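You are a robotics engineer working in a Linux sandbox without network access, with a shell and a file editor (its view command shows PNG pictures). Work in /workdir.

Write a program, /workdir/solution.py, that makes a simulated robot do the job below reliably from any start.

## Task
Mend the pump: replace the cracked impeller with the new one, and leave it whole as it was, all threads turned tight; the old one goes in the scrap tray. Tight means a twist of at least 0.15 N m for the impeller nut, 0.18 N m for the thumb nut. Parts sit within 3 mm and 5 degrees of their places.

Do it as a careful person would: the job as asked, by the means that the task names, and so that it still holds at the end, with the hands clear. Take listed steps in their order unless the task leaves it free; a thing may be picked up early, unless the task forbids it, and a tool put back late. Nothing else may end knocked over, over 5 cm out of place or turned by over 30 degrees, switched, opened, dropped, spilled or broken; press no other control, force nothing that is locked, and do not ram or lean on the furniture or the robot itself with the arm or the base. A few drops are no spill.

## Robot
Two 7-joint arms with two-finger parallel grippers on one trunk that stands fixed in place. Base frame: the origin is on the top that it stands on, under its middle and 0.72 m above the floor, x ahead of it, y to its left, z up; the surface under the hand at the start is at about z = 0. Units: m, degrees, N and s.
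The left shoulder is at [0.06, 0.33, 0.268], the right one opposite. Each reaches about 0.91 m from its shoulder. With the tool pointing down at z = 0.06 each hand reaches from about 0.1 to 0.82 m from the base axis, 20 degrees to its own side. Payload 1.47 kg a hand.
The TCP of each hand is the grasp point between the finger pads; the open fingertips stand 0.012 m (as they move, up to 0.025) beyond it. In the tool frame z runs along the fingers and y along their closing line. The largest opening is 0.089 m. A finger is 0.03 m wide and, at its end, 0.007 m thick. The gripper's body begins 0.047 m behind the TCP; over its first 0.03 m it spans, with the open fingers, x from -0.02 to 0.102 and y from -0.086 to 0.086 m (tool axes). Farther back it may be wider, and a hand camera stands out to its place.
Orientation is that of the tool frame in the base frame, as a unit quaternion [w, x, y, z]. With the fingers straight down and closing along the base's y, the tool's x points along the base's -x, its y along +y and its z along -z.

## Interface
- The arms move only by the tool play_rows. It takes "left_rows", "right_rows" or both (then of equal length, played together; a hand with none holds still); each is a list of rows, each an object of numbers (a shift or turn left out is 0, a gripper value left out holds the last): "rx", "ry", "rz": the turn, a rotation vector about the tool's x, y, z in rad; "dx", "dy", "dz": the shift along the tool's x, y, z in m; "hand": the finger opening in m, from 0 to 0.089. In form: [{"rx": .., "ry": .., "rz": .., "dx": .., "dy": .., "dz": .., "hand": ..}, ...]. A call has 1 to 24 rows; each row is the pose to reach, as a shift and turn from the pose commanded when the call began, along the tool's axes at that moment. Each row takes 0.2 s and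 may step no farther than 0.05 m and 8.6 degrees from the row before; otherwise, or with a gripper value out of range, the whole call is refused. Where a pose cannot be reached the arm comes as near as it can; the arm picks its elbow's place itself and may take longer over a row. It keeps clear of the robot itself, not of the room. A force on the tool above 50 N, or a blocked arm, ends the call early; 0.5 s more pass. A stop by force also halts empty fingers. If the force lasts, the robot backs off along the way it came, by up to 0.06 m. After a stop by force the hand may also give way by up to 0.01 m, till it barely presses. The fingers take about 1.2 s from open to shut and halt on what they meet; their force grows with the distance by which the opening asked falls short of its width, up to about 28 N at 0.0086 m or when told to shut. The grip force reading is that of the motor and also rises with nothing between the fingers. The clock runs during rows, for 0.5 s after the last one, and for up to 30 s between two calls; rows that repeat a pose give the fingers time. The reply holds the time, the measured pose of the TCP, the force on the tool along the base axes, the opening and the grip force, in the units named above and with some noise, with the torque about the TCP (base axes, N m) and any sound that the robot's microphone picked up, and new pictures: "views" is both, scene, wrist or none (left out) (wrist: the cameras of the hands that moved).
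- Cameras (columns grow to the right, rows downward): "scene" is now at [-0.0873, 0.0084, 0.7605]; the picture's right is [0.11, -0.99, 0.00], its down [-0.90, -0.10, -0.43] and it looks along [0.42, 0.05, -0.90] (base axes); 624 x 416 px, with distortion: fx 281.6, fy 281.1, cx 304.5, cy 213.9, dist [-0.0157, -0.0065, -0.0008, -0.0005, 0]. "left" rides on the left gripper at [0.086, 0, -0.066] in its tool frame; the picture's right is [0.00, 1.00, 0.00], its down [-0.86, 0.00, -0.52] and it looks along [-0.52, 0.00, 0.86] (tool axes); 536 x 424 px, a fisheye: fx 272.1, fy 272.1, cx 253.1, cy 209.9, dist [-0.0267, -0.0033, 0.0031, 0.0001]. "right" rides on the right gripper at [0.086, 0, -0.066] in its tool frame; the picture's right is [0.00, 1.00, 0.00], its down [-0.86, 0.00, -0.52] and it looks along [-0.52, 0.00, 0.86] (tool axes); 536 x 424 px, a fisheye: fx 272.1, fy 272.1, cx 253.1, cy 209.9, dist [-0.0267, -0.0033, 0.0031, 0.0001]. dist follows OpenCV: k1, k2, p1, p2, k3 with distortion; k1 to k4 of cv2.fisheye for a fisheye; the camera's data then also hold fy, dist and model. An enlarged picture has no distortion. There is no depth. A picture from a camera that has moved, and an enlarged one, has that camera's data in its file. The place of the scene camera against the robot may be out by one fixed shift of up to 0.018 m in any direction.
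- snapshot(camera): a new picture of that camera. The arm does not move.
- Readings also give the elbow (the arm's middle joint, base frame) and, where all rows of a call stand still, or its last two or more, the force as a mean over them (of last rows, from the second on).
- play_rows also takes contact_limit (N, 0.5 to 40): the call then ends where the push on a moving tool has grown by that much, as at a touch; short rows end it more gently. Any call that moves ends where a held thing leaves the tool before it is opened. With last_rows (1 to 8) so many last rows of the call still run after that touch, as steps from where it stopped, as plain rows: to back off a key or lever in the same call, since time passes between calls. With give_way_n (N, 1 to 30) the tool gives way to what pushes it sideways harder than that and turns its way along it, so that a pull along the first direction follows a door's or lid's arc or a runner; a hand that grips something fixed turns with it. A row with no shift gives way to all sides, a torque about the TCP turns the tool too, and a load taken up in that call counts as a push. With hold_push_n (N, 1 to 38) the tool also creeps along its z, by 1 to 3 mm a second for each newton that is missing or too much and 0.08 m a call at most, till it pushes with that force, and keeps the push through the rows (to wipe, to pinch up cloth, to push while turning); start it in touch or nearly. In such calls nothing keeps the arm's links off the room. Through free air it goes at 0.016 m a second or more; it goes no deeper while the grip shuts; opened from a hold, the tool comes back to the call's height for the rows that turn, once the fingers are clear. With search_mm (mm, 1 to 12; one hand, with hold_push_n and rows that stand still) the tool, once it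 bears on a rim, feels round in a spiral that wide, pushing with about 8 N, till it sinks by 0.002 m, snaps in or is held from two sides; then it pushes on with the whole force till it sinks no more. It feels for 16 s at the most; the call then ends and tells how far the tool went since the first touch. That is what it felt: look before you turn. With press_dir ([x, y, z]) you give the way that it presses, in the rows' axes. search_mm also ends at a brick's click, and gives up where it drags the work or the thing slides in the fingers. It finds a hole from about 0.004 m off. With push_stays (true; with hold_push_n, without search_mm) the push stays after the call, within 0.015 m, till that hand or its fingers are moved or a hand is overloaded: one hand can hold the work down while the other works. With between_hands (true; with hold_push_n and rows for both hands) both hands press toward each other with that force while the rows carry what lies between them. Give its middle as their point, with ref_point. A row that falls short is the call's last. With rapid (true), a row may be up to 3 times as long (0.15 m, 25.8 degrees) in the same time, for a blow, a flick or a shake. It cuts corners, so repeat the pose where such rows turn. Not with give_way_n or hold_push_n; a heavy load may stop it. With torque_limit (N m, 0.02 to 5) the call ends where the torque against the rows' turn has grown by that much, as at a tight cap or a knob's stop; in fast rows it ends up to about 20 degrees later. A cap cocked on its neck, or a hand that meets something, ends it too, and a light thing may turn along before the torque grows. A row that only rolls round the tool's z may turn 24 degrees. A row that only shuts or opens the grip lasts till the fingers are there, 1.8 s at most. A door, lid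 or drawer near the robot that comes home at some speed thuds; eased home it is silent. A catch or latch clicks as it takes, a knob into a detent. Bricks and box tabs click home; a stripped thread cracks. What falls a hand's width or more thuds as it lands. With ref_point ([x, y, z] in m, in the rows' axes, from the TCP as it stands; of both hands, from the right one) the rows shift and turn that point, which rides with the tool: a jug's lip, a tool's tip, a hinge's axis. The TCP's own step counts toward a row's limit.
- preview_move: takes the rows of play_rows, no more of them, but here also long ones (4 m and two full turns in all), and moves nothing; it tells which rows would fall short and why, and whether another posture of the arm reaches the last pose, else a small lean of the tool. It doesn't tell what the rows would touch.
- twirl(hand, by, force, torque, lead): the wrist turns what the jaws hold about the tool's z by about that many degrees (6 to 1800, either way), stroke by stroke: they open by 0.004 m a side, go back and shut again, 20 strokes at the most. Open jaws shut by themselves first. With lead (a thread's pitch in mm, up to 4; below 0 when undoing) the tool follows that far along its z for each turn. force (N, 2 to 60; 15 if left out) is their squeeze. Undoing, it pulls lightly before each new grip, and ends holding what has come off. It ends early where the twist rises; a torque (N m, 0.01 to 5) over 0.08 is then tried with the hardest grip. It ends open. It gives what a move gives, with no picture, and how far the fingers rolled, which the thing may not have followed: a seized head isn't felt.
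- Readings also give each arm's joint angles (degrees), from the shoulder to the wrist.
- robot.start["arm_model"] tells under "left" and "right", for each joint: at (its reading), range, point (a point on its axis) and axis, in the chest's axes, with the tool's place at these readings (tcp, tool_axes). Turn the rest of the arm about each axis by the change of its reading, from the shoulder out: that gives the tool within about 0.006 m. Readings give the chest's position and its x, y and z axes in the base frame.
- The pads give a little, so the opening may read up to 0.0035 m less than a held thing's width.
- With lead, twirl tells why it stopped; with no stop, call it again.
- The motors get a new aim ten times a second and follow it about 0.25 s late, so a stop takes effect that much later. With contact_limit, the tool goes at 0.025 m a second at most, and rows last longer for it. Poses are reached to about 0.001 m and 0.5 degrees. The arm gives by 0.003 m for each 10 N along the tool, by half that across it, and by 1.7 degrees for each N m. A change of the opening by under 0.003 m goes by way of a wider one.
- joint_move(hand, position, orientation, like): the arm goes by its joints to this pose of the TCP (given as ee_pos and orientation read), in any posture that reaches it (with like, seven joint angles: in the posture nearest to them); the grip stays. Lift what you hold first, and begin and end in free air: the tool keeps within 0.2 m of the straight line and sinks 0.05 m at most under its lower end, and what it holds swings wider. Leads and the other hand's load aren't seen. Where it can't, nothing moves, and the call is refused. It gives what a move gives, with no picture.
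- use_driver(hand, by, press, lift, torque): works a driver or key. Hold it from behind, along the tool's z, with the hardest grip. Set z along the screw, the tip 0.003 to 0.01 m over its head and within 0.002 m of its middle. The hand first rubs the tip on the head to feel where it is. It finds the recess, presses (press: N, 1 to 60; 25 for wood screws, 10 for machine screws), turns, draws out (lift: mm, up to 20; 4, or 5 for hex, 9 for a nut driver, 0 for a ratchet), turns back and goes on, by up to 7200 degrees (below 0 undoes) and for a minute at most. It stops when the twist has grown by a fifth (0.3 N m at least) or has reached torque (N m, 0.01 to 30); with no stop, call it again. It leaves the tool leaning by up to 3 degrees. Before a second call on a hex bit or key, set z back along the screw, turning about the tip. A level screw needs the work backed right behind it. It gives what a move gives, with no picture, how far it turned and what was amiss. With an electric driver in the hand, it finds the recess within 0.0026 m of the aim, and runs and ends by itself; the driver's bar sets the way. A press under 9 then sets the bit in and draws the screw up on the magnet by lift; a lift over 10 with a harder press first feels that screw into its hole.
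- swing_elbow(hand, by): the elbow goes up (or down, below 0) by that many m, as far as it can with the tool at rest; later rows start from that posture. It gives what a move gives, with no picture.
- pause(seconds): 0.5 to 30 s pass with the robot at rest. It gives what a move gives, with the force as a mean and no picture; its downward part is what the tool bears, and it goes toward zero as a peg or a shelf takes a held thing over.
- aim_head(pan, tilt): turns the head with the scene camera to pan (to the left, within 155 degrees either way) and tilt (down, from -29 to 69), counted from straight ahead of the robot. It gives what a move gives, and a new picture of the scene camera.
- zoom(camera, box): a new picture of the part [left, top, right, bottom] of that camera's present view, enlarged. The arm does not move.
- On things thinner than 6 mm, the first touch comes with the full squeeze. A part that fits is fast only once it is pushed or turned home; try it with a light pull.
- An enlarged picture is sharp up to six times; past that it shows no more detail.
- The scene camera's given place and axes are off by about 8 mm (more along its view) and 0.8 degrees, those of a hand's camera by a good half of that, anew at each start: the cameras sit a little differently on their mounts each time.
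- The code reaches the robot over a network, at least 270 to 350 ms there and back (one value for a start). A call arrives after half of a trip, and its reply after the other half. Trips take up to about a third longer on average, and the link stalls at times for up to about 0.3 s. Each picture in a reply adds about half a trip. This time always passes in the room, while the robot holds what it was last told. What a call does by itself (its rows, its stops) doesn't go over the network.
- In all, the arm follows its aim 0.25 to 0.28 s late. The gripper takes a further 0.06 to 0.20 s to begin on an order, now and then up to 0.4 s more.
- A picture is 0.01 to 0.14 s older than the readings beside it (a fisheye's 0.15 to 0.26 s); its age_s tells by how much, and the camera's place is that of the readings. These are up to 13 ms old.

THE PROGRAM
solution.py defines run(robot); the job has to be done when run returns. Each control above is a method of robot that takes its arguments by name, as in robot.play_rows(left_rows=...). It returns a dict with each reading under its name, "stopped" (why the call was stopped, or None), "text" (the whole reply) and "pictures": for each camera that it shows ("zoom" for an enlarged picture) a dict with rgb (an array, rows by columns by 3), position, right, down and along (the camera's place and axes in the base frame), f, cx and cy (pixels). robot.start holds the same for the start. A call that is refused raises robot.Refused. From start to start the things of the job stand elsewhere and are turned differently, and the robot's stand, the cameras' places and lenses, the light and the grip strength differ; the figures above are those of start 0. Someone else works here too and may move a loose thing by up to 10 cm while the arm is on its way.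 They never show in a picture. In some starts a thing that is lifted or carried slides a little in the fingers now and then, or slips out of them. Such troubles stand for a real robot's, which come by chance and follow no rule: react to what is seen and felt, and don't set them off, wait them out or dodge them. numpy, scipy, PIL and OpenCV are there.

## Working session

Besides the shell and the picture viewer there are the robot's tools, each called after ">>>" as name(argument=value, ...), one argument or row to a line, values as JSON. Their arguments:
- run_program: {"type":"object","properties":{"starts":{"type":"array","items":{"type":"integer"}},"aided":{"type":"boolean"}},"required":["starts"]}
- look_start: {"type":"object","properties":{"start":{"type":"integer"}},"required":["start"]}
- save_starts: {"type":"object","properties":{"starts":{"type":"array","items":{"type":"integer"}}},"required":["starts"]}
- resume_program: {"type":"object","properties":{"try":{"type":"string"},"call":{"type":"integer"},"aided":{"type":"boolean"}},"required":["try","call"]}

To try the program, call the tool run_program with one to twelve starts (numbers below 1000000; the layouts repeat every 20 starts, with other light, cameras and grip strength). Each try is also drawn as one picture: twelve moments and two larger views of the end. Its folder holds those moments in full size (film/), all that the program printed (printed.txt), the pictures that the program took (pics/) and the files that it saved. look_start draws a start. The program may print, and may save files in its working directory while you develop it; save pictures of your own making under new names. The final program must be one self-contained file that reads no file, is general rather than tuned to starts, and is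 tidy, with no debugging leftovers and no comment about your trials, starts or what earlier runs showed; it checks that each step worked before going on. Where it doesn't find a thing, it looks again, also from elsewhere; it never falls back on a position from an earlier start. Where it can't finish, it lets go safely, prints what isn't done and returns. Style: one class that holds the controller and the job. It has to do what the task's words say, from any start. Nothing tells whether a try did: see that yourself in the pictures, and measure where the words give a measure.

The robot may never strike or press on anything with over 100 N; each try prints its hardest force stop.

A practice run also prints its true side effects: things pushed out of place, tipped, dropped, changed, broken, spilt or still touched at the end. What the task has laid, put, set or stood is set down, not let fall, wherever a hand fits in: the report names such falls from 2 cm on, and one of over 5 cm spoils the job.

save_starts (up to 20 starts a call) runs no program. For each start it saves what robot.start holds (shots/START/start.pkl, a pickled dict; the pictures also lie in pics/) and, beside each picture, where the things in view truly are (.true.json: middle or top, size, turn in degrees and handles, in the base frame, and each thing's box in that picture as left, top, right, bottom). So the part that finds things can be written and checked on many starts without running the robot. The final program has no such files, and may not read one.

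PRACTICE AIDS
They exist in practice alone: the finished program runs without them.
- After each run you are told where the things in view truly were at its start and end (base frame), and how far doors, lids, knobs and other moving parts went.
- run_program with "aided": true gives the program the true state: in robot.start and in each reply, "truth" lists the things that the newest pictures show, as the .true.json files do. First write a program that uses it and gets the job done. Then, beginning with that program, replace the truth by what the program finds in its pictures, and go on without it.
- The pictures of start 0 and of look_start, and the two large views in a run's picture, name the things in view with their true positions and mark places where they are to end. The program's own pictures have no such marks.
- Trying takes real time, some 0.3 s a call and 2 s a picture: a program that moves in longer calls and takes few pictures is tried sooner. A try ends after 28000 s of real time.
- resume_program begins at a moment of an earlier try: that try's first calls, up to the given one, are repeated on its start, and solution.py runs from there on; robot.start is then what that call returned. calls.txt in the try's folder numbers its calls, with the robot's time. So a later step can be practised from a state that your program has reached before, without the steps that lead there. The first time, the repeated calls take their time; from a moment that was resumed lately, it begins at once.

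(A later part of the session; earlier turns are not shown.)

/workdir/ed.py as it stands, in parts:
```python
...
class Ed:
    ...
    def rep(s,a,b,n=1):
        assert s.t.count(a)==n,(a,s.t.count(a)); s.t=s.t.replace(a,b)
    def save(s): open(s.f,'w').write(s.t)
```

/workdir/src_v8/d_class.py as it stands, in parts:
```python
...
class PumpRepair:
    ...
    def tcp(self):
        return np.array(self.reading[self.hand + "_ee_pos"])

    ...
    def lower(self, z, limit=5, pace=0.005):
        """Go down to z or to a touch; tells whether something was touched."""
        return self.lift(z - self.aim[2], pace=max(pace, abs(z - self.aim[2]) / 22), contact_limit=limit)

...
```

```bash
cd /workdir && sed -n 620,1199p src/d_class.py
```

```text
        """The pose (x, y, z, turn) of a part that stands upright at the guess's height, or None."""
        traced = self.trace(part, guess, reach, sweep)
        if traced is None:
            return None
        picture, pixel, pose = traced
        place = on_plane(self.view_of(picture, self.hand), pixel, guess[2] + part.face)
        return np.array([*place[:2], guess[2], pose[3]])

    def seen_in_place(self, part, shift, turn):
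        """The part's pose, if the hand's camera shows it within that shift and turn of its place on the pump."""
        for _ in range(3):
            pose = self.locate(part, part.seat, 0.006, max(turn, 15))
            if (pose is not None and apart(pose, part.seat) < shift
                    and abs(wrap(pose[3] - part.seat[3], part.period)) <= turn):
                return pose
            self.travel_over([*self.aim, self.yaw - np.copysign(25, self.yaw - self.wrist_yaw(self.aim))])
        raise RuntimeError(f"the {part.name} is not seen in its place on the pump")

    # Finding things

    def set_pump(self, studs):
        """Work out where each part belongs from the places of the near and the far stud."""
        for part in self.things[:-1]:
            part.seat[[0, 1, 3]] = *studs.mean(0), heading_of(studs[1] - studs[0])
        for nut, stud in zip(self.thumb_nuts, studs):
            nut.seat[:2] = stud
        for part in self.things:
            if part.where == "pump":
                part.pose = part.seat.copy()

    def survey(self):
        self.views = [self.note_bench(view) for view in self.head_views()]
        sights = [studs for studs in map(pump_in, self.views) if studs is not None]
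        for hand in BASES:
            if not sights:
                self.use(hand)
                sights = [studs for studs in map(pump_in, self.views_from_above(self.ready_pose()[:2]))
                          if studs is not None]
        if not sights:
            raise RuntimeError("no pump is seen")
        studs = sights[-1]
        self.helper, self.worker = sorted(BASES, key=lambda hand: apart(studs.mean(0), BASES[hand]))
        self.set_pump(studs[np.argsort(apart(studs, BASES[self.worker]))])
        self.map_room()

    def calibrate(self):
        """From views of the thumb nuts from all sides, find the studs and how the hand's camera really sits."""
        self.use(self.worker)
        middle, line = self.guard.seat[:2].copy(), self.wrist_yaw(self.guard.seat, self.guard.seat[3], 180)
        studs = np.array([nut.seat[:2] for nut in self.thumb_nuts])
        sights = []
        for shift, z, turn in ((0, 0.32, 0), (0, 0.22, 90), (0.03, 0.21, 45), (-0.03, 0.21, -45), (0, 0.22, -90)):
            place = studs.mean(0) + shift * unit(line)
            self.map_obstacles()
            yaw, room = self.roomiest_yaw(place, z, line + turn + np.array([0, 15, 30]) * np.sign(turn))
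            if room < 0.01:
                continue
            self.travel([*place, z, yaw])
            for k, nut in enumerate(self.thumb_nuts):
                reach = 0.016 if any(sight[0] == k for sight in sights) else 0.04
                traced = self.trace(nut, np.array([*studs[k], *nut.seat[2:]]), reach)
                if traced:
                    sights.append((k, *traced[:2]))
                    studs[k] = on_plane(self.view_of(traced[0], self.hand), traced[1], STUD_NUT_TOP)[:2]

        def misses(unknown):
            self.mounts[self.hand] = unknown[:6]
            return np.concatenate([on_plane(self.view_of(picture, self.hand), pixel, STUD_NUT_TOP)[:2] * 1000
                                   - unknown[6:].reshape(2, 2)[k] for k, picture, pixel in sights])

        def costs(unknown):
            stretch = apart(unknown[6:8], unknown[8:]) - 2000 * STUD_OFFSET
            return np.r_[2 * np.arcsinh(misses(unknown) / 0.3), stretch / 0.1, unknown[:3] / 5, unknown[3:6] / 0.5]

        if len(sights) < 6:
            raise RuntimeError("the thumb nuts are not seen clearly")
        unknown = least_squares(costs, np.r_[np.zeros(6), studs.ravel() * 1000]).x
        studs = unknown[6:].reshape(2, 2) / 1000
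        if np.percentile(np.abs(misses(unknown)), 80) > 0.6:
            del self.mounts[self.hand]
            raise RuntimeError("the views of the thumb nuts disagree")
        self.set_pump(studs)
        self.bare[:] = False
        for view in self.views:
            view["position"] = view["position"] + [*(studs.mean(0) - middle), 0]
            self.note_bench(view)
        self.map_room()
        self.views = [*self.views_from_above(studs.mean(0)), *self.views]
        self.map_obstacles()
        for thing in (self.new, self.tray):
            seen = [patch for view in self.views for patch in self.candidates(view, thing)
                    if thing is self.tray or three_bladed(patch)]
            if seen:
                thing.where, thing.pose = "bench", np.array([*seen[0].place[:2], 0, 0])
        self.map_room()

    def lookalikes(self, thing):
        """The poses and radii of the things at rest that are much of this one's colour."""
        alike = self.thumb_nuts + [self.old] * (self.old.where != "pump")
        found = [(other.pose, other.radius + 0.001) for other in alike
                 if thing in alike and other is not thing and other.where in AT_REST]
        shaft_collar = self.guard.seat, 0.016
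        return found + [shaft_collar] * (thing in self.thumb_nuts and self.guard.where != "pump")

    def candidates(self, view, thing):
        """Patches of the picture that may be the thing, on the bench or on the pump; the likeliest come first."""
        lookalikes = self.lookalikes(thing)
        view = blanked(view, lookalikes)
        heights = self.heights if thing is self.new else self.fixed
        level, tallest = (0.025, WALL) if thing is self.tray else (0.6 * thing.height, 0.2)
        found = [patch for patch in patches(view, thing.colour, level, thing.patch)
                 if patch.on_bench > 0.35 and heights[cells(*patch.place[:2])] < tallest]
        if thing is not self.tray and thing.pose is not None:
            found += [patch for z, holder in ((0.11, self.guard.seat), (0.02, self.tray.pose)) if holder is not None
                      for patch in patches(view, thing.colour, z, thing.patch) if apart(patch.place, holder) < 0.12]
        found = [patch for patch in found if self.unblocked(view, patch.place) and all(
            apart(on_plane(view, patch.pixel, pose[2] + 0.012), pose) > radius + 0.003 for pose, radius in lookalikes)]
        return sorted(found, key=lambda patch: (
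            thing is self.new and not three_bladed(patch),
            -patch.on_bench if thing.pose is None else apart(patch.place, thing.pose)))

    def search_views(self):
        """Ever more pictures to look for a thing in: from where the hand is, from the head, then from all over."""
        if self.hand not in self.raised:
            hand, place = self.hand, self.aim[:2]
            yield self.hand_view()
            self.use(hand)
            yield from self.views_from_above(place)
        if not self.held:
            yield from list(self.head_views())[::-1]
            for hand, heading in itertools.product((self.worker, self.helper), (50, 80, 10, -40)):
                self.use(hand)
                yield from self.views_from_above(self.base + 0.36 * unit(-heading * np.sign(self.base[1])))

    def hands_for(self, place, first, slack=0.0):
        """Work with each arm in turn that reaches the place, with empty fingers out of its camera's way."""
        for hand in [self.hand] if self.held else sorted(BASES, key=lambda other: other != first):
            if REACH[0] - slack < apart(place, BASES[hand]) < REACH[1]:
                self.use(hand)
                if not self.held and self.gap < WIDE - 0.005:
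                    self.move(grip=WIDE)
                yield hand

    def tray_pose(self):
        seen = self.candidates(self.hand_view(), self.tray)
        return np.array([*seen[0].place[:2], 0, 0]) if seen else None

    def hover(self, thing, hand):
        """Bring a hand, this one if it can, over the thing so that it could go down to it."""
        for _ in self.hands_for(thing.pose, hand):
            round_about = self.wrist_yaw(thing.pose) + np.arange(-WRIST_RANGE, WRIST_RANGE + 1, 10)
            choices = [(yaws, 0) for yaws in (round_about, *np.array_split(round_about, 5))]
            if thing.grips:
                choices.insert(0, (thing.pose[3] + np.arange(0, 360, thing.grips), 0.015))
            if thing is self.guard:
                # Gripped as it was taken off, it goes back the same way round.
                choices.insert(0, ([thing.pose[3] - 180 * np.rint(thing.turn / 180)], 0.01))
            for yaws, least_room in choices:
                self.map_obstacles(thing)
                yaw, room = self.roomiest_yaw(thing.pose, thing.depth, yaws)
                # A hand with a load stands back, so that its camera sees past that.
                place = thing.pose[:2] - (0.035 if self.held else 0) * unit(yaw)
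                if room > least_room and self.travel_over([*place, thing.depth + 0.06, yaw]):
                    return True
        return False

    def approach(self, thing, hand):
        """Stop over a thing and take its pose closely. Tells whether it stands upright about where it was."""
        for _ in range(3):
            if thing.where != "bench" or not self.hover(thing, hand):
                break
            pose = self.tray_pose() if thing is self.tray else self.locate(thing, thing.pose, 0.025, thing.period // 2)
            if pose is None:
                break
            change, thing.pose = pose - thing.pose, pose
            if np.linalg.norm(change[:2]) < 0.012 and abs(wrap(change[3], thing.grips or 1)) < 12:
                return True
        if thing.where == "bench":
            thing.where = "unsure"
        return False

    def inspect(self, thing, place):
        """From views on all sides of the place, find how a thing lies: its foot's middle and its axes, or None."""
        for _ in self.hands_for(place, self.worker, slack=0.05):
            looks, seen = 0, []
            for turn in (-140, -70, 0, 70, 140)[::1 if self.yaw < self.wrist_yaw(place) else -1]:
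                yaw = self.wrist_yaw(place) + turn
                viewpoint = [*(place[:2] + 0.025 * unit(yaw)), place[2] + 0.07 + thing.extent, yaw]
                if not self.travel_over(viewpoint, leeway=0.06):
                    continue
                looks, view = looks + 1, self.hand_view()
                misses = [(apart(on_plane(view, patch.pixel, place[2]), place), patch)
                          for patch in self.candidates(view, thing)]
                miss, patch = min(misses, key=lambda pair: pair[0], default=(1, None))
                seen += [patch] * int(miss < 0.08)
                if len(seen) > 1:
                    place = meeting_point([patch.view for patch in seen], [patch.pixel for patch in seen])
                    if not -0.02 < place[2] < 0.22:
                        return None
            if len(seen) > 1:
                foot, axes, score = fit_solid(seen, thing.shape, [self.floor_at(place), PUMP_TOP, thing.seat[2]],
                                              0.005 if self.hand in self.mounts else 0.025)
                return (foot, axes) if score > 0.62 else None
            if looks > 2:
                break
        return None

    def floor_at(self, place):
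        in_tray = self.tray.where == "bench" and apart(place, self.tray.pose) < 0.05
        return TRAY_FLOOR * in_tray

    def find(self, thing):
        """Search for a thing that is not where it was: its foot's middle and its axes."""
        tried = []
        for patch in (patch for view in self.search_views() for patch in self.candidates(view, thing)):
            if thing is self.tray:
                return patch.place, np.eye(3)
            if all(np.linalg.norm(patch.place - place) > 0.025 for place in tried):
                tried.append(patch.place)
                lie = self.inspect(thing, patch.place)
                if lie:
                    return lie
        raise RuntimeError(f"the {thing.name} is not found")

    def visit(self, thing, hand=None):
        """Find a thing wherever it is by now, have it stand upright on the bench, and stop over it."""
        for _ in range(5):
            if self.approach(thing, hand or self.worker):
                return
            foot, axes = self.find(thing)
            turn = 0 if thing.pose is None else thing.pose[3]
            turn += wrap(heading_of(axes[:, 0]) - turn, thing.period)
            thing.pose = np.array([*foot[:2], self.floor_at(foot), turn])
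            thing.where = "bench" if thing is self.tray or (axes[2, 2] > 0.9 and foot[2] < 0.02) else "unsure"
            if self.approach(thing, hand or self.worker):
                return
            if thing is not self.tray:
                self.rescue(thing, foot, axes)
        raise RuntimeError(f"the {thing.name} does not stand where a hand can get at it")

    # Handling parts

    def grasp(self, part):
        """Go down round the upright part and shut the fingers on it."""
        part.askew = False
        turn = wrap(part.pose[3] - self.yaw, part.grips) if part.grips else 0
        self.move([*(part.pose[:2] - self.aim[:2]), 0], turn * (abs(turn) < 12), turn_pace=8,
                  grip=part.width + (0.016 if self.hand in self.mounts else 0.026))
        self.shut_on(part, part.pose[:3] + [0, 0, part.depth], 0.002)
        if abs(self.gap - part.width) > 0.004:
            raise RuntimeError(f"the fingers did not close squarely on the {part.name}")

    def shut_on(self, part, tcp, slack):
        """Feel down till the tool is within slack of that place, and shut the fingers."""
        if self.lower(tcp[2]) and self.tcp[2] > tcp[2] + slack:
            self.hemmed_in = part
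            raise RuntimeError(f"the fingers met something on their way to the {part.name}")
        self.centre(tcp[:2])
        self.move(grip=0)
        if self.gap < SHUT:
            raise RuntimeError(f"the fingers did not close on the {part.name}")

    def take(self, part):
        """Note that the part is in the hand, and lift it clear."""
        part.where, part.turn = "hand", part.pose[3] - self.yaw
        self.back_off(least=max(OVER_PARTS + part.depth - self.aim[2], 0.02))

    def draw_out(self, part):
        """Pull the gripped part up by feel, giving way wherever it binds."""
        top = self.aim[2] + 0.03
        for _ in range(4):
            if not self.lift(top - self.aim[2], pace=0.005, contact_limit=14):
                return
            self.give_way(self.feel())
        raise RuntimeError(f"the {part.name} does not come off")

    def pick_up(self, part, hand):
        """Get the part into this hand; where only the other hand gets at it, that one passes it by way of the bench."""
        for _ in range(2):
< truncated lines 280-303 >
...iddle) + np.arange(-WRIST_LIMIT, WRIST_LIMIT + 1, 3),
                                               np.linspace(-0.009, 0.009, 5), sides, (0, 0.006))))
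        aside = np.abs(wrap(ways[:, 0] - heading_of(axis))) * (15 < lean < 165)
        across = np.minimum(aside, 180 - aside)
        poses = np.array([[*(middle + turned([0, 0, way[0]]) @ way[1:]), way[0]] for way in ways])
        costs = 1e-5 * aside + 5e-5 * across + (across > leeway) + 0.3 * np.hypot(ways[:, 1], ways[:, 3])
        for spot in self.bad_spots:
            costs += 0.006 * (np.abs(poses - spot) < [0.006, 0.006, 0.01, 8]).all(1)
        grips = []
        for tilt in LEANS_AWAY:
            leaning = poses - [0, 0, 1e-4 * tilt, 0]
            leaning[:, :2] -= 1.5e-4 * tilt * unit(poses[:, 3]).T
            rooms = self.clearance(leaning, tilt, opening=opening)
            wrists = leaning[:, :2] - WRIST_ABOVE * unit(tilt)[1] * unit(poses[:, 3]).T
            for places in (leaning[:, :2], wrists):
                reach = apart(places, self.base)
                rooms -= (reach < REACH[0]) | (reach > REACH[1] + 0.001 * tilt)
            # A hand that leans away as it grips can turn an upturned part the farther over.
            gain = -1e-4 if lean > 120 and part is not self.guard else 1.5e-4
            merits = np.minimum(rooms, 0.006) + 0.01 * np.minimum(rooms, 0.03) + gain * tilt - costs
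            for sector in np.array_split(np.arange(len(ways)), 6):
                best = sector[merits[sector].argmax()]
                grips.append((merits[best], leaning[best], tilt, opening))
        return [grip[1:] for grip in sorted(grips, key=lambda grip: -grip[0]) if grip[0] > -0.03]

    def reach_for(self, part, foot, axis):
        """Bring a hand over a part that lies askew, ready for the best grip that it can get to; gives that pose."""
        for _ in self.hands_for(foot, self.worker):
            self.map_obstacles(part)
            for pose, tilt, opening in self.askew_grips(part, foot, axis):
                ready = straightened(pose + [0, 0, 0.03 + part.extent, 0], tilt)
                if self.travel_over(ready):
                    self.bad_spots.append(pose)
                    if self.move([*(pose[:2] - self.aim[:2]), 0], tilt=tilt, grip=opening, contact_limit=10):
                        raise RuntimeError(f"the hand met something on its way to the {part.name}")
                    return pose
        self.hemmed_in = part
        raise RuntimeError(f"the {part.name} lies where no hand fits in")

    def rescue(self, part, foot, axes):
        """Pick up a part that lies askew or on the pump, and set it on the bench as upright as the wrist can."""
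        axis, lean = axes[:, 2], lean_of(axes[:, 2])
        pose = self.reach_for(part, foot, axis)
        self.shut_on(part, pose[:3], 0.006)
        self.bad_spots.pop()
        frame = tool_frame(self.yaw, self.tilt)
        part.askew, part.middle = lean > 15 or self.tilt != 0, (foot + part.height / 2 * axis - self.tcp) @ frame
        ahead, aside, down = axis @ frame
        part.pose = np.array([*foot, self.yaw - heading_of([ahead, aside]) if part.askew else heading_of(axes[:, 0])])
        self.draw_out(part)
        self.take(part)
        wanted = 90 + heading_of([ahead, down])
        if self.hand != self.worker or abs(aside) > 0.5 or not (part.askew and -35 < wanted < 220):
            tilts = [0]
        else:
            tilts = np.unique(np.minimum(wanted, TILTS))
        self.lay_down(self.hand != self.worker, tilts)

    def free_spot(self, shared, tilt):
        """The best pose at which to set the held part down, and its merit; both arms reach a shared spot."""
        part, places = self.held, GRID[::4, ::4, :2].reshape(-1, 2)
        own, other = (apart(places, self.base * [1, side]) for side in (1, -1))
        if tilt:
            places = places[((places[:, 0] > 0.05) | (own < 0.3)) & (own > 0.23) & (own < 0.64) & (other > 0.2)]
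        else:
            places = places[(places[:, 0] > 0.15) & (np.minimum(own, other) > 0.27) & (own < 0.6)
                            & (other < (0.62 if shared else 2))]
        z = 0.08 + part.extent if tilt else part.depth
        poses = np.array([[*place, z, self.wrist_yaw(place) + side * turn]
                          for place in places for turn in range(60 if tilt else 0, 151, 15) for side in (1, -1)
                          if tilt or shared or not part.askew or abs(wrap(side * turn + part.turn)) < 130])
        rooms = self.clearance(poses, tilt)
        costs = 1e-5 * np.abs(poses[:, 3] - self.yaw) + 0.08 * apart(poses, self.aim)
        if tilt:
            wrists = poses[:, :2] - WRIST_ABOVE * unit(tilt)[1] * unit(poses[:, 3]).T
            rooms[np.abs(apart(wrists, self.base) - 0.42) > 0.16] = -1
            costs += 0.1 * np.maximum(0.08 - wrists[:, 0], 0) + 0.002 * (TILTS[0] - tilt)
            # The part may roll a little as it comes to stand.
            leeway = np.minimum(self.room[0][cells(*poses[:, :2].T)] - 0.05, apart(poses, self.base) - 0.23)
            costs += 0.5 * np.maximum(part.extent - leeway, 0)
        elif part.askew and not shared:
            # The next grip has to be along the part's axis.
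            rooms = np.minimum(rooms, self.clearance(poses + [0, 0, 0, part.turn]))
        elif part is self.guard:
            # Its ears are not to overhang anything.
            for side in (STUD_OFFSET, -STUD_OFFSET):
                ears = poses[:, :2].T + side * unit(poses[:, 3] + part.turn)
                rooms = np.minimum(rooms, self.room[0][cells(*ears)] - 0.015)
        if shared:
            partner = self.helper if self.hand == self.worker else self.worker
            rooms = np.minimum(rooms, self.clearance(poses, hand=partner) - 0.008)
        on_the_way = np.linspace([*self.aim, self.yaw], poses * [1, 1, 0, 1] + [0, 0, self.aim[2], 0], 6)[1:]
        costs += 0.02 * (np.min([self.clearance(stops) for stops in on_the_way], 0) < -0.02)
        for spot in self.bad_spots:
            costs += 0.03 * (apart(poses, spot) < 0.05)
        merits = np.interp(rooms, (-0.006 if tilt else -0.03, 0.003, 0.015, 0.025, 0.045),
                           (-1, 0, 0.035, 0.045, 0.049), left=-np.inf) - costs
        return poses[merits.argmax()], merits.max()

    def lay_down(self, shared=False, tilts=(0,)):
        """Set the held part, if there is one, on a free spot, with the hand at one of these tilts."""
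        if not self.held:
            return
        self.map_obstacles()
        spot, merit, tilt = max(((*self.free_spot(shared, tilt), tilt) for tilt in tilts), key=lambda way: way[1])
        if merit == -np.inf:
            raise RuntimeError("there is no free spot on the bench")
        self.bad_spots.append(spot)
        self.travel(spot + [0, 0, 0 if tilt else OVER_PARTS, 0])
        self.move(tilt=tilt)
        self.set_down(spot[:2], 0)
        self.bad_spots.pop()

    def set_down(self, place, floor):
        part = self.held
        self.move([*(place - self.aim[:2]), 0])
        if not self.lower(floor + 0.015, 4) or self.tcp[2] > floor + part.depth + (0.035 if part.askew else 0.01):
            self.bare[apart(GRID, place) < 0.03] = False
            raise RuntimeError(f"the {part.name} did not come down on a free surface")
        part.where, part.pose = "unsure" if part.askew else "bench", np.array([*place, floor, self.yaw + part.turn])
        opening = min(self.gap + 0.018, WIDEST)
        if self.gap < 0.012:
            # One finger is inside the guard.
            self.move(-0.035 * self.tool_axes()[:, 2], grip=opening, pace=0.005, contact_limit=10)
        self.lift(0.06, grip=opening)
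        if part.askew:
            self.back_off()
            return
        pose = self.locate(part, part.pose, 0.012, 20)
        if pose is None:
            raise RuntimeError(f"the {part.name} is not seen standing where it was set down")
        part.pose = pose

    def over_seat(self, part, hand):
        """Bring a hand, this one if it can, over the part's place on the pump, with a held part the right way round."""
        next(self.hands_for(part.seat, hand), None)
        self.map_obstacles()
        z = 0.18 + part.depth if self.held else 0.22
        if hasattr(part, "pitch"):
            yaws = part.stroke[1:] if self.held else None
        elif self.held:
            yaws = part.seat[3] - part.turn + np.arange(0, 360, part.period)
            if part is not self.guard:
                yaws = yaws[np.abs(wrap(yaws - self.guard.seat[3], 180)) < 62]
            elif self.roomiest_yaw(part.seat, z, yaws[:1])[1] > 0.025:
                yaws = yaws[:1]
        else:
            yaws = self.guard.seat[3] + np.array([0, 180])
        self.travel([*part.seat[:2], z, self.roomiest_yaw(part.seat, z, yaws)[0]])

    def take_off(self, part, hand):
        self.over_seat(part, hand)
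        if hasattr(part, "pitch"):
            self.unscrew(part)
        else:
            self.grasp(part)
            part.where = "loose"
            self.draw_out(part)
        self.take(part)

    def give_way(self, force):
        """Shift the hand sideways to where the force pushes it."""
        self.move([*np.clip(force[:2] * 0.00015, -0.0015, 0.0015), 0])

    def line_up(self, part):
        """See how the held part sits in the fingers, and bring it just over its seat, the right way round."""
        self.over_seat(part, self.hand)
        guess = np.array([*(self.tcp - [0, 0, part.depth]), self.yaw + part.turn])
        traced = self.trace(part, guess, 0.006, 15) or self.trace(part, guess, 0.002, 15)
        # The fingers centre the part between them; it can only be off along their width.
        offset = (traced[2][:2] - self.tcp[:2]) @ unit(self.yaw) if traced else np.inf
        if abs(offset) > 0.005:
            raise RuntimeError(f"the {part.name} sits badly in the fingers")
        place = part.seat[:2] - offset * unit(self.yaw)
        turn = 0 if hasattr(part, "pitch") else wrap(part.seat[3] - traced[2][3], 60)
        self.move([*place, part.seat[2] + part.depth + part.entry + 0.018] - self.aim, turn, turn_pace=8)

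    def slide_on(self, part):
        """Lower the impeller on to its shaft, or the guard on to its studs, and let go once it is home."""
        self.line_up(part)
        home, rest = part.seat[2] + part.depth, self.force
        for wiggle in (0, 0, 3, -6, 3, 0):
            self.lower(home - 0.005, 8, 0.004)
            part.pose = np.array([*part.seat[:2], self.tcp[2] - part.depth, part.seat[3]])
            if self.tcp[2] < home + 0.002:
                break
            self.lift(-0.0015)
            force = self.feel() - rest
            self.lift(0.0045)
            self.give_way(force)
            self.move(turn=wiggle * (0.3 if part is self.guard else 1))
        else:
            raise RuntimeError(f"the {part.name} does not go home")
        part.where = "loose"

    # Threads

    def on_thread(self, rest):
        """Whether a light pull on the gripped nut is resisted."""
        for rise in (0.003, 0.002, 0.002):
            self.lift(rise)
            if self.force[2] - rest[2] < -4:
                return True
        return False

    def unscrew(self, nut):
        """Undo a nut stroke by stroke; ends gripping it, free of its thread."""
        low, high = nut.stroke = self.turn_range(nut.seat[2] + nut.depth)
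        rest = self.feel()
        self.move(turn=low - self.yaw)
        self.grasp(nut)
        nut.where = "loose"
        for _ in range(int(MOST_TURNS * 360 / (high - low))):
            rise = nut.pitch * (high - low) / 360
            self.move((0, 0, rise), high - low, grip=0)
            nut.pose[2] += rise
            if abs(self.gap - nut.width) > 0.004:
                nut.where = "lost"
                raise RuntimeError(f"the {nut.name} is no longer between the fingers")
            if nut.pose[2] > nut.seat[2] + nut.entry / 2 and not self.on_thread(rest):
                return
            self.move((0, 0, nut.pose[2] + nut.depth - self.aim[2]), low - high, grip=nut.width + 0.012)
        raise RuntimeError(f"the {nut.name} does not come off")

    def feel_in(self):
        """Press the held nut on the end of its thread and feel round till it drops over it."""
        reply = self.command("play_rows", **{self.hand + "_rows": [{"dz": 0}] * 3}, hold_push_n=8, search_mm=3)
        self.note_stop()
        self.check_hold(reply["stopped"])

    def start_thread(self, nut):
        """Set the held nut on its thread and turn it till a light pull no longer takes it off."""
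        self.line_up(nut)
        (low, high), rest, axis = nut.stroke, self.force, nut.seat[:2]
        entry = nut.seat[2] + nut.depth + nut.entry
        for tries in range(4):
            self.move(turn=high - self.yaw, about=axis)
            if not self.lower(entry - 0.008, 6, 0.003):
                raise RuntimeError(f"the {nut.name} did not meet its thread")
            if tries or self.tcp[2] > entry + 0.0015:
                self.feel_in()
            fall = 0.001 + nut.pitch * (high - low) / 360
            self.move((0, 0, -fall), low - self.yaw, about=axis, torque_limit=0.1)
            nut.pose = np.array([*axis, min(self.tcp[2], entry) - nut.depth, 0])
            if self.on_thread(rest):
                nut.where = "loose"
                return
        raise RuntimeError(f"the {nut.name} does not start on its thread")

    def screw_on(self, nut):
        """Start the held nut on its thread, run it down and turn it tight."""
        self.start_thread(nut)
        low, high = nut.stroke
        self.move(grip=nut.width + 0.012)
        self.swing_to(np.array([*nut.seat[:2], nut.pose[2] + nut.depth, self.yaw]))
        for _ in range(int(MOST_TURNS * 360 / (high - low))):
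            z = max(nut.pose[2], nut.seat[2]) + nut.depth
            self.move((0, 0, z - self.aim[2]), high - self.yaw, grip=nut.width + 0.012)
            fall = min(nut.pitch * (high - low) / 360, z - nut.depth - nut.seat[2])
            stopped = self.move((0, 0, -fall), low - high, grip=nut.width - 0.004, torque_limit=SEATED_TWIST)
            left = nut.pose[2] - nut.seat[2] - nut.pitch * (high - self.yaw) / 360
            nut.pose[2] = nut.seat[2] + max(left, -0.002)
            if left < (0.003 if stopped else -0.002) and self.tighten(nut):
                return
        raise RuntimeError(f"the {nut.name} does not come tight")

    def tighten(self, nut):
        """Turn the nut slowly with the hardest grip; then tell whether, gripped anew, it withstands its twist."""
        low, high = nut.stroke
        for twist, turn in ((MOST_TWIST, 60), (nut.twist, 45)):
            self.move(grip=nut.width + 0.012)
            self.swing_to(np.array([*nut.seat[:2], nut.seat[2] + nut.depth, (low + high + turn) / 2]))
            withstood = self.move(turn=-turn, grip=0, turn_pace=3, torque_limit=twist)
        return withstood


def run(robot):
    PumpRepair(robot).run()
```

```bash
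cd /workdir && python3 - <<'E'
from ed import Ed
e=Ed('src/d_class.py')
e.rep("""        if not self.lower(floor + 0.015, 4) or self.tcp[2] > floor + part.depth + (0.035 if part.askew else 0.01):
""","""        # Low down it goes slowly, as the fingertips may meet the bench before the part does.
        touched = self.lower(floor + 0.032, 4) or self.lower(floor + 0.015, 4, 0.002)
        if not touched or self.tcp[2] > floor + part.depth + (0.035 if part.askew else 0.014):
""")
e.save()
E
cp -r src src_v9; bash build.sh final; grep -c DEV solution.py; awk 'length>120' solution.py; tail -5 solution.py; python3 show.py move lift
```

```text
1620 solution.py
0
        return withstood


def run(robot):
    PumpRepair(robot).run()
    def move(self, shift=(0, 0, 0), turn=0, tilt=0, grip=None, pace=0.02, turn_pace=22, about=None, **limits):
        """Set the fingers, then shift the tool (base axes) and tilt it or turn it, about itself or about a place.

        Tells whether a limit ended the move.
        """
        rows = [] if grip is None else [{"hand": grip}]
        lever = np.zeros(3) if about is None else np.array([*(about - self.tcp[:2]), 0])
        count = int(np.ceil(max(np.linalg.norm(shift) / pace, abs(turn) / turn_pace, abs(tilt) / 6)))
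        way = np.zeros(3)
        for share in np.linspace(0, 1, count + 1)[1:]:
            way = share * np.asarray(shift) + lever - turned([0, 0, share * turn]) @ lever
            row = [*(way @ tool_frame(self.yaw, self.tilt)), *(share * np.radians([tilt, -turn]))]
            rows.append(dict(zip(("dx", "dy", "dz", "ry", "rz"), map(float, row))))
        if not rows:
            return False
        reply = self.command("play_rows", **{self.hand + "_rows": rows}, **limits)
        self.aim, self.yaw, self.tilt = self.aim + way, self.yaw + turn, self.tilt + tilt
        stopped = reply["stopped"] or ("the arm fell short of its aim" if "out of reach" in reply["text"] else None)
        if stopped and "contact_limit" in limits and "measured" not in stopped and not np.any([*way[:2], tilt]):
            self.aim[2] = self.tcp[2]
        elif stopped:
            self.note_stop()
        self.check_hold(stopped)
        if stopped and (not limits or not reply["stopped"] or "blocked" in stopped):
            raise RuntimeError(stopped)
        return bool(stopped)

    def lift(self, rise, **options):
        return self.move((0, 0, rise), **options)
```

>>> run_program(
  starts=[500,501,502,503,504,505,506,507,508,509,510,511],
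)

```text
start 500: the program ran to its end; ended at 851 s after 345 calls; force stops 0; side effects: none; picture: runs/029_start500/film.png
truly, at the start (base frame, m): new impeller middle [0.121, -0.054, 0.015], turned 145.0 degrees; impeller guard middle [0.17, 0.113, 0.117], turned -135.0 degrees; impeller nut middle [0.17, 0.113, 0.12], turned -135.0 degrees; thumb nut middle [0.214, 0.158, 0.149], turned -135.0 degrees; thumb nut middle [0.125, 0.069, 0.149], turned -135.0 degrees; cracked impeller middle [0.168, 0.111, 0.095], turned -135.0 degrees; pump scrap top [0.449, 0.371, 0.004], turned -135.0 degrees; leaflet middle [0.497, 0.053, 0.133], turned -139.0 degrees
truly, at the end (base frame, m): new impeller middle [0.168, 0.112, 0.095], turned -134.0 degrees; impeller guard middle [0.17, 0.113, 0.116], turned -135.0 degrees; impeller nut middle [0.17, 0.113, 0.12], turned 83.0 degrees; thumb nut middle [0.214, 0.158, 0.149], turned 84.0 degrees; thumb nut middle [0.125, 0.069, 0.149], turned 92.0 degrees; cracked impeller middle [0.451, 0.377, 0.019], turned 7.0 degrees; pump scrap top [0.449, 0.371, 0.004], turned -135.0 degrees
Done: find the pump
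Done: measure the pump
Done: find the new impeller
Done: take off the near thumb nut
Done: take off the far thumb nut
Done: take off the guard
Done: take off the impeller nut
Done: see how the shaft is turned
Done: put the cracked impeller in the scrap tray
Done: fit the new impeller
Done: fit the impeller nut
Done: fit the guard
Done: fit the near thumb nut
Done: fit the far thumb nut
Done: bring the hands clear
The pump is mended.

start 501: the program ran to its end; ended at 891 s after 347 calls; force stops 0; side effects: none; picture: runs/029_start501/film.png
truly, at the start (base frame, m): new impeller middle [0.204, -0.136, 0.015], turned -175.0 degrees; impeller guard middle [0.17, 0.113, 0.117], turned -135.0 degrees; impeller nut middle [0.17, 0.113, 0.12], turned -135.0 degrees; thumb nut middle [0.214, 0.158, 0.149], turned -135.0 degrees; thumb nut middle [0.125, 0.069, 0.149], turned -135.0 degrees; cracked impeller middle [0.168, 0.111, 0.095], turned -135.0 degrees; pump scrap top [0.449, 0.371, 0.004], turned -135.0 degrees; scrap tray middle [0.449, 0.371, 0.015], turned -135.0 degrees; leaflet middle [0.559, 0.14, 0.133], turned -145.0 degrees
truly, at the end (base frame, m): new impeller middle [0.168, 0.112, 0.095], turned -135.0 degrees; impeller guard middle [0.169, 0.113, 0.116], turned -135.0 degrees; impeller nut middle [0.17, 0.113, 0.12], turned -106.0 degrees; thumb nut middle [0.214, 0.158, 0.149], turned 93.0 degrees; thumb nut middle [0.125, 0.069, 0.149], turned 79.0 degrees; cracked impeller middle [0.458, 0.368, 0.019], turned 5.0 degrees; pump scrap top [0.449, 0.371, 0.004], turned -135.0 degrees
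Done: find the pump
Done: measure the pump
Done: find the new impeller
Done: take off the near thumb nut
Done: take off the far thumb nut
Done: take off the guard
Done: take off the impeller nut
Done: see how the shaft is turned
Done: put the cracked impeller in the scrap tray
Done: fit the new impeller
Done: fit the impeller nut
Done: fit the guard
Done: fit the near thumb nut
Done: fit the far thumb nut
Done: bring the hands clear
The pump is mended.

start 502: the program ran to its end; ended at 875 s after 350 calls; force stops 0; side effects: none; picture: runs/029_start502/film.png
truly, at the start (base frame, m): new impeller middle [0.246, -0.156, 0.015], turned 35.0 degrees; impeller guard middle [0.24, 0.113, 0.117], turned -135.0 degrees; impeller nut middle [0.24, 0.113, 0.12], turned -135.0 degrees; thumb nut middle [0.285, 0.158, 0.149], turned -135.0 degrees; thumb nut middle [0.196, 0.069, 0.149], turned -135.0 degrees; cracked impeller middle [0.239, 0.111, 0.095], turned -135.0 degrees; pump scrap top [0.52, 0.371, 0.004], turned -135.0 degrees; leaflet middle [0.659, 0.143, 0.133], turned -133.0 degrees
truly, at the end (base frame, m): new impeller middle [0.24, 0.116, 0.095], turned 107.0 degrees; impeller guard middle [0.241, 0.113, 0.116], turned -135.0 degrees; impeller nut middle [0.24, 0.113, 0.12], turned 91.0 degrees; thumb nut middle [0.285, 0.158, 0.149], turned 82.0 degrees; thumb nut middle [0.196, 0.069, 0.149], turned 91.0 degrees; cracked impeller middle [0.527, 0.367, 0.019], turned 5.0 degrees; pump scrap top [0.52, 0.371, 0.004], turned -135.0 degrees
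Done: find the pump
Done: measure the pump
Done: find the new impeller
Done: take off the near thumb nut
Done: take off the far thumb nut
Done: take off the guard
Done: take off the impeller nut
Done: see how the shaft is turned
Done: put the cracked impeller in the scrap tray
Done: fit the new impeller
Done: fit the impeller nut
Done: fit the guard
Done: fit the near thumb nut
Done: fit the far thumb nut
Done: bring the hands clear
The pump is mended.

start 503: the program ran to its end; ended at 1016 s after 423 calls; force stops 0; side effects: none; picture: runs/029_start503/film.png
truly, at the start (base frame, m): new impeller middle [0.245, -0.116, 0.015], turned -5.0 degrees; impeller guard middle [0.276, 0.148, 0.117], turned -135.0 degrees; impeller nut middle [0.276, 0.148, 0.12], turned -135.0 degrees; thumb nut middle [0.32, 0.193, 0.149], turned -135.0 degrees; thumb nut middle [0.231, 0.104, 0.149], turned -135.0 degrees; cracked impeller middle [0.274, 0.147, 0.095], turned -135.0 degrees; pump scrap top [0.555, 0.407, 0.004], turned -135.0 degrees; leaflet middle [0.64, 0.053, 0.133], turned -118.0 degrees
truly, at the end (base frame, m): new impeller middle [0.279, 0.148, 0.095], turned -15.0 degrees; impeller guard middle [0.277, 0.149, 0.116], turned -135.0 degrees; impeller nut middle [0.276, 0.148, 0.12], turned -90.0 degrees; thumb nut middle [0.32, 0.193, 0.149], turned 106.0 degrees; thumb nut middle [0.231, 0.104, 0.149], turned 73.0 degrees; cracked impeller middle [0.545, 0.404, 0.019], turned -171.0 degrees; pump scrap top [0.555, 0.407, 0.004], turned -135.0 degrees
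Done: find the pump
Done: measure the pump
Done: find the new impeller
Done: take off the near thumb nut
Done: take off the far thumb nut
Done: take off the guard
Done: take off the impeller nut
Done: see how the shaft is turned
Done: put the cracked impeller in the scrap tray
Done: fit the new impeller
Done: fit the impeller nut
Done: fit the guard
Trouble in 'fit the near thumb nut': the fingers did not close on the near thumb nut
Done: fit the near thumb nut
Done: fit the far thumb nut
Done: bring the hands clear
The pump is mended.

start 504: the program ran to its end; ended at 1071 s after 458 calls; force stops 0; side effects: none; picture: runs/029_start504/film.png
truly, at the start (base frame, m): new impeller middle [0.19, -0.071, 0.015], turned -165.0 degrees; impeller guard middle [0.24, 0.184, 0.117], turned -135.0 degrees; impeller nut middle [0.24, 0.184, 0.12], turned -135.0 degrees; thumb nut middle [0.285, 0.228, 0.149], turned -135.0 degrees; thumb nut middle [0.196, 0.139, 0.149], turned -135.0 degrees; cracked impeller middle [0.239, 0.182, 0.095], turned -135.0 degrees; pump scrap top [0.52, 0.442, 0.004], turned -135.0 degrees; leaflet middle [0.591, 0.145, 0.133], turned -137.0 degrees; scrap tray middle [0.52, 0.442, 0.015], turned -135.0 degrees
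truly, at the end (base frame, m): new impeller middle [0.239, 0.182, 0.095], turned -135.0 degrees; impeller guard middle [0.241, 0.184, 0.116], turned -135.0 degrees; impeller nut middle [0.24, 0.184, 0.12], turned -40.0 degrees; thumb nut middle [0.285, 0.228, 0.149], turned 93.0 degrees; thumb nut middle [0.196, 0.139, 0.149], turned 51.0 degrees; cracked impeller middle [0.525, 0.44, 0.019], turned -167.0 degrees; pump scrap top [0.52, 0.442, 0.004], turned -135.0 degrees
Done: find the pump
Done: measure the pump
Done: find the new impeller
Done: take off the near thumb nut
Done: take off the far thumb nut
Done: take off the guard
Done: take off the impeller nut
Done: see how the shaft is turned
Done: put the cracked impeller in the scrap tray
Done: fit the new impeller
Trouble in 'fit the impeller nut': the impeller nut is no longer between the fingers
Done: fit the impeller nut
Trouble in 'fit the guard': the guard sits badly in the fingers
Done: fit the guard
Done: fit the near thumb nut
Done: fit the far thumb nut
Done: bring the hands clear
The pump is mended.

start 505: the program ran to its end; ended at 862 s after 346 calls; force stops 0; side effects: none; picture: runs/029_start505/film.png
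truly, at the start (base frame, m): new impeller middle [0.195, -0.09, 0.015], turned 141.0 degrees; impeller guard middle [0.24, 0.113, 0.117], turned -135.0 degrees; impeller nut middle [0.24, 0.113, 0.12], turned -135.0 degrees; thumb nut middle [0.285, 0.158, 0.149], turned -135.0 degrees; thumb nut middle [0.196, 0.069, 0.149], turned -135.0 degrees; cracked impeller middle [0.239, 0.111, 0.095], turned -135.0 degrees; pump scrap top [0.52, 0.371, 0.004], turned -135.0 degrees; leaflet middle [0.636, 0.131, 0.133], turned -152.0 degrees; scrap tray middle [0.52, 0.371, 0.015], turned -135.0 degrees
truly, at the end (base frame, m): new impeller middle [0.24, 0.116, 0.095], turned 105.0 degrees; impeller guard middle [0.24, 0.113, 0.116], turned -135.0 degrees; impeller nut middle [0.24, 0.113, 0.12], turned 86.0 degrees; thumb nut middle [0.285, 0.158, 0.149], turned 44.0 degrees; thumb nut middle [0.196, 0.069, 0.149], turned -171.0 degrees; cracked impeller middle [0.526, 0.373, 0.019], turned 5.0 degrees; pump scrap top [0.52, 0.371, 0.004], turned -135.0 degrees
Done: find the pump
Done: measure the pump
Done: find the new impeller
Done: take off the near thumb nut
Done: take off the far thumb nut
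Done: take off the guard
Done: take off the impeller nut
Done: see how the shaft is turned
Done: put the cracked impeller in the scrap tray
Done: fit the new impeller
Done: fit the impeller nut
Done: fit the guard
Done: fit the near thumb nut
Done: fit the far thumb nut
Done: bring the hands clear
The pump is mended.

start 506: the program ran to its end; ended at 966 s after 412 calls; force stops 0; side effects: none; picture: runs/029_start506/film.png
truly, at the start (base frame, m): new impeller middle [0.069, 0.087, 0.015], turned -98.0 degrees; impeller guard middle [0.24, 0.113, 0.117], turned -135.0 degrees; impeller nut middle [0.24, 0.113, 0.12], turned -135.0 degrees; thumb nut middle [0.285, 0.158, 0.149], turned -135.0 degrees; thumb nut middle [0.196, 0.069, 0.149], turned -135.0 degrees; cracked impeller middle [0.239, 0.111, 0.095], turned -135.0 degrees; pump scrap top [0.52, 0.371, 0.004], turned -135.0 degrees
truly, at the end (base frame, m): new impeller middle [0.239, 0.111, 0.095], turned -135.0 degrees; impeller guard middle [0.242, 0.113, 0.116], turned -135.0 degrees; impeller nut middle [0.24, 0.113, 0.12], turned 91.0 degrees; thumb nut middle [0.285, 0.158, 0.149], turned 76.0 degrees; thumb nut middle [0.196, 0.069, 0.149], turned 88.0 degrees; cracked impeller middle [0.522, 0.373, 0.019], turned 5.0 degrees; pump scrap top [0.52, 0.371, 0.004], turned -135.0 degrees
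Done: find the pump
Done: measure the pump
Done: find the new impeller
Done: take off the near thumb nut
Done: take off the far thumb nut
Done: take off the guard
Done: take off the impeller nut
Done: see how the shaft is turned
Done: put the cracked impeller in the scrap tray
Done: fit the new impeller
Done: fit the impeller nut
Trouble in 'fit the guard': the guard does not go home
Done: fit the guard
Done: fit the near thumb nut
Done: fit the far thumb nut
Done: bring the hands clear
The pump is mended.

start 507: the program ran to its end; ended at 1653 s after 722 calls; force stops 0; side effects: none; picture: runs/029_start507/film.png
truly, at the start (base frame, m): new impeller middle [0.22, -0.13, 0.015], turned -46.0 degrees; impeller guard middle [0.205, 0.148, 0.117], turned -135.0 degrees; impeller nut middle [0.205, 0.148, 0.12], turned -135.0 degrees; thumb nut middle [0.25, 0.193, 0.149], turned -135.0 degrees; thumb nut middle [0.161, 0.104, 0.149], turned -135.0 degrees; cracked impeller middle [0.203, 0.147, 0.095], turned -135.0 degrees; pump scrap top [0.484, 0.407, 0.004], turned -135.0 degrees; scrap tray middle [0.484, 0.407, 0.015], turned -135.0 degrees; leaflet middle [0.564, 0.222, 0.133], turned -133.0 degrees
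truly, at the end (base frame, m): new impeller middle [0.22, -0.13, 0.015], turned -46.0 degrees; impeller guard middle [0.36, -0.09, 0.044], turned -126.0 degrees; impeller nut middle [0.21, -0.055, 0.011], turned -80.0 degrees; thumb nut middle [0.321, 0.011, 0.01], turned 89.0 degrees; thumb nut middle [0.16, -0.01, 0.01], turned 101.0 degrees; cracked impeller middle [0.203, 0.147, 0.095], turned -135.0 degrees; pump scrap top [0.484, 0.407, 0.004], turned -135.0 degrees
Done: find the pump
Done: measure the pump
Done: find the new impeller
Done: take off the near thumb nut
Done: take off the far thumb nut
Done: take off the guard
Trouble in 'take off the impeller nut': the impeller nut is no longer between the fingers
Done: take off the impeller nut
Done: see how the shaft is turned
Trouble in 'put the cracked impeller in the scrap tray': the scrap tray is not found
Trouble in 'put the cracked impeller in the scrap tray': the scrap tray is not found
Trouble in 'put the cracked impeller in the scrap tray': the scrap tray is not found
Trouble in 'put the cracked impeller in the scrap tray': the scrap tray is not found
Trouble in 'put the cracked impeller in the scrap tray': the scrap tray is not found
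Trouble in 'put the cracked impeller in the scrap tray': the scrap tray is not found
Trouble in 'put the cracked impeller in the scrap tray': the scrap tray is not found
Trouble in 'put the cracked impeller in the scrap tray': the scrap tray is not found
Trouble in 'put the cracked impeller in the scrap tray': the scrap tray is not found
Trouble in 'put the cracked impeller in the scrap tray': the scrap tray is not found
Trouble in 'put the cracked impeller in the scrap tray': the scrap tray is not found
Trouble in 'put the cracked impeller in the scrap tray': the scrap tray is not found
Done: bring the hands clear
Not done: put the cracked impeller in the scrap tray; fit the new impeller; fit the impeller nut; fit the guard; fit the near thumb nut; fit the far thumb nut

start 508: the program ran to its end; ended at 858 s after 341 calls; force stops 0; side effects: none; picture: runs/029_start508/film.png
truly, at the start (base frame, m): new impeller middle [0.174, -0.038, 0.015], turned 56.0 degrees; impeller guard middle [0.205, 0.148, 0.117], turned -135.0 degrees; impeller nut middle [0.205, 0.148, 0.12], turned -135.0 degrees; thumb nut middle [0.25, 0.193, 0.149], turned -135.0 degrees; thumb nut middle [0.161, 0.104, 0.149], turned -135.0 degrees; cracked impeller middle [0.203, 0.147, 0.095], turned -135.0 degrees; pump scrap top [0.484, 0.407, 0.004], turned -135.0 degrees; leaflet middle [0.553, 0.152, 0.133], turned -135.0 degrees; scrap tray middle [0.484, 0.407, 0.015], turned -135.0 degrees
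truly, at the end (base frame, m): new impeller middle [0.208, 0.148, 0.095], turned -13.0 degrees; impeller guard middle [0.206, 0.149, 0.116], turned -135.0 degrees; impeller nut middle [0.205, 0.148, 0.12], turned 93.0 degrees; thumb nut middle [0.25, 0.193, 0.149], turned 80.0 degrees; thumb nut middle [0.161, 0.104, 0.149], turned -174.0 degrees; cracked impeller middle [0.491, 0.41, 0.019], turned 10.0 degrees; pump scrap top [0.484, 0.407, 0.004], turned -135.0 degrees
Done: find the pump
Done: measure the pump
Done: find the new impeller
Done: take off the near thumb nut
Done: take off the far thumb nut
Done: take off the guard
Done: take off the impeller nut
Done: see how the shaft is turned
Done: put the cracked impeller in the scrap tray
Done: fit the new impeller
Done: fit the impeller nut
Done: fit the guard
Done: fit the near thumb nut
Done: fit the far thumb nut
Done: bring the hands clear
The pump is mended.

start 509: the program ran to its end; ended at 2067 s after 912 calls; force stops 0; side effects: pump thumb1 on the floor; picture: runs/029_start509/film.png
truly, at the start (base frame, m): new impeller middle [0.107, 0.09, 0.015], turned -131.0 degrees; impeller guard middle [0.24, 0.184, 0.117], turned -135.0 degrees; impeller nut middle [0.24, 0.184, 0.12], turned -135.0 degrees; thumb nut middle [0.285, 0.228, 0.149], turned -135.0 degrees; thumb nut middle [0.196, 0.139, 0.149], turned -135.0 degrees; cracked impeller middle [0.239, 0.182, 0.095], turned -135.0 degrees; pump scrap top [0.52, 0.442, 0.004], turned -135.0 degrees; leaflet middle [0.553, 0.093, 0.133], turned -134.0 degrees
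truly, at the end (base frame, m): new impeller middle [0.239, 0.182, 0.095], turned -135.0 degrees; impeller guard middle [0.241, 0.184, 0.117], turned -135.0 degrees; impeller nut middle [0.24, 0.184, 0.12], turned 159.0 degrees; thumb nut middle [0.3, 0.031, 0.01], turned 66.0 degrees; thumb nut middle [-2.867, -0.174, -0.706], turned 37.0 degrees; cracked impeller middle [0.523, 0.442, 0.019], turned -166.0 degrees; pump scrap top [0.52, 0.442, 0.004], turned -135.0 degrees
Done: find the pump
Done: measure the pump
Done: find the new impeller
Done: take off the near thumb nut
Done: take off the far thumb nut
Done: take off the guard
Done: take off the impeller nut
Done: see how the shaft is turned
Done: put the cracked impeller in the scrap tray
Done: fit the new impeller
Done: fit the impeller nut
Done: fit the guard
Trouble in 'fit the near thumb nut': the near thumb nut is no longer between the fingers
Trouble in 'fit the near thumb nut': the near thumb nut is not found
Trouble in 'fit the near thumb nut': the near thumb nut is not found
Trouble in 'fit the near thumb nut': the near thumb nut is not found
Trouble in 'fit the near thumb nut': the near thumb nut is not found
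Trouble in 'fit the near thumb nut': the near thumb nut is not found
Trouble in 'fit the near thumb nut': the near thumb nut is not found
Trouble in 'fit the near thumb nut': the near thumb nut is not found
Trouble in 'fit the near thumb nut': the near thumb nut is not found
Trouble in 'fit the near thumb nut': the near thumb nut is not found
Trouble in 'fit the near thumb nut': the near thumb nut is not found
Trouble in 'fit the near thumb nut': the near thumb nut is not found
Done: bring the hands clear
Not done: fit the near thumb nut; fit the far thumb nut

start 510: the program ran to its end; ended at 869 s after 353 calls; force stops 0; side effects: none; picture: runs/029_start510/film.png
truly, at the start (base frame, m): new impeller middle [0.214, -0.057, 0.015], turned -42.0 degrees; impeller guard middle [0.24, 0.2, 0.117], turned -90.0 degrees; impeller nut middle [0.24, 0.2, 0.12], turned -90.0 degrees; thumb nut middle [0.24, 0.263, 0.149], turned -90.0 degrees; thumb nut middle [0.24, 0.137, 0.149], turned -90.0 degrees; cracked impeller middle [0.24, 0.197, 0.095], turned -90.0 degrees; pump scrap top [0.255, 0.58, 0.004], turned -90.0 degrees; leaflet middle [0.502, 0.398, 0.133], turned -78.0 degrees; scrap tray middle [0.255, 0.58, 0.015], turned -90.0 degrees
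truly, at the end (base frame, m): new impeller middle [0.24, 0.197, 0.095], turned -90.0 degrees; impeller guard middle [0.241, 0.201, 0.116], turned -90.0 degrees; impeller nut middle [0.24, 0.2, 0.12], turned -84.0 degrees; thumb nut middle [0.24, 0.263, 0.149], turned 125.0 degrees; thumb nut middle [0.24, 0.137, 0.149], turned -131.0 degrees; cracked impeller middle [0.259, 0.59, 0.019], turned 53.0 degrees; pump scrap top [0.255, 0.58, 0.004], turned -90.0 degrees
Done: find the pump
Done: measure the pump
Done: find the new impeller
Done: take off the near thumb nut
Done: take off the far thumb nut
Done: take off the guard
Done: take off the impeller nut
Done: see how the shaft is turned
Done: put the cracked impeller in the scrap tray
Done: fit the new impeller
Done: fit the impeller nut
Done: fit the guard
Done: fit the near thumb nut
Done: fit the far thumb nut
Done: bring the hands clear
The pump is mended.

start 511: the program ran to its end; ended at 910 s after 370 calls; force stops 0; side effects: none; picture: runs/029_start511/film.png
truly, at the start (base frame, m): new impeller middle [0.211, -0.122, 0.015], turned 101.0 degrees; impeller guard middle [0.24, 0.113, 0.117], turned -135.0 degrees; impeller nut middle [0.24, 0.113, 0.12], turned -135.0 degrees; thumb nut middle [0.285, 0.158, 0.149], turned -135.0 degrees; thumb nut middle [0.196, 0.069, 0.149], turned -135.0 degrees; cracked impeller middle [0.239, 0.111, 0.095], turned -135.0 degrees; pump scrap top [0.52, 0.371, 0.004], turned -135.0 degrees; leaflet middle [0.604, 0.15, 0.133], turned -142.0 degrees; scrap tray middle [0.52, 0.371, 0.015], turned -135.0 degrees
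truly, at the end (base frame, m): new impeller middle [0.24, 0.116, 0.095], turned 105.0 degrees; impeller guard middle [0.242, 0.113, 0.116], turned -135.0 degrees; impeller nut middle [0.24, 0.113, 0.12], turned 91.0 degrees; thumb nut middle [0.285, 0.158, 0.149], turned -97.0 degrees; thumb nut middle [0.196, 0.069, 0.149], turned -90.0 degrees; cracked impeller middle [0.522, 0.371, 0.019], turned 5.0 degrees; pump scrap top [0.52, 0.371, 0.004], turned -135.0 degrees
Done: find the pump
Done: measure the pump
Done: find the new impeller
Done: take off the near thumb nut
Done: take off the far thumb nut
Done: take off the guard
Done: take off the impeller nut
Done: see how the shaft is turned
Done: put the cracked impeller in the scrap tray
Done: fit the new impeller
Done: fit the impeller nut
Done: fit the guard
Trouble in 'fit the near thumb nut': the fingers did not close on the near thumb nut
Done: fit the near thumb nut
Done: fit the far thumb nut
Done: bring the hands clear
The pump is mended.
```

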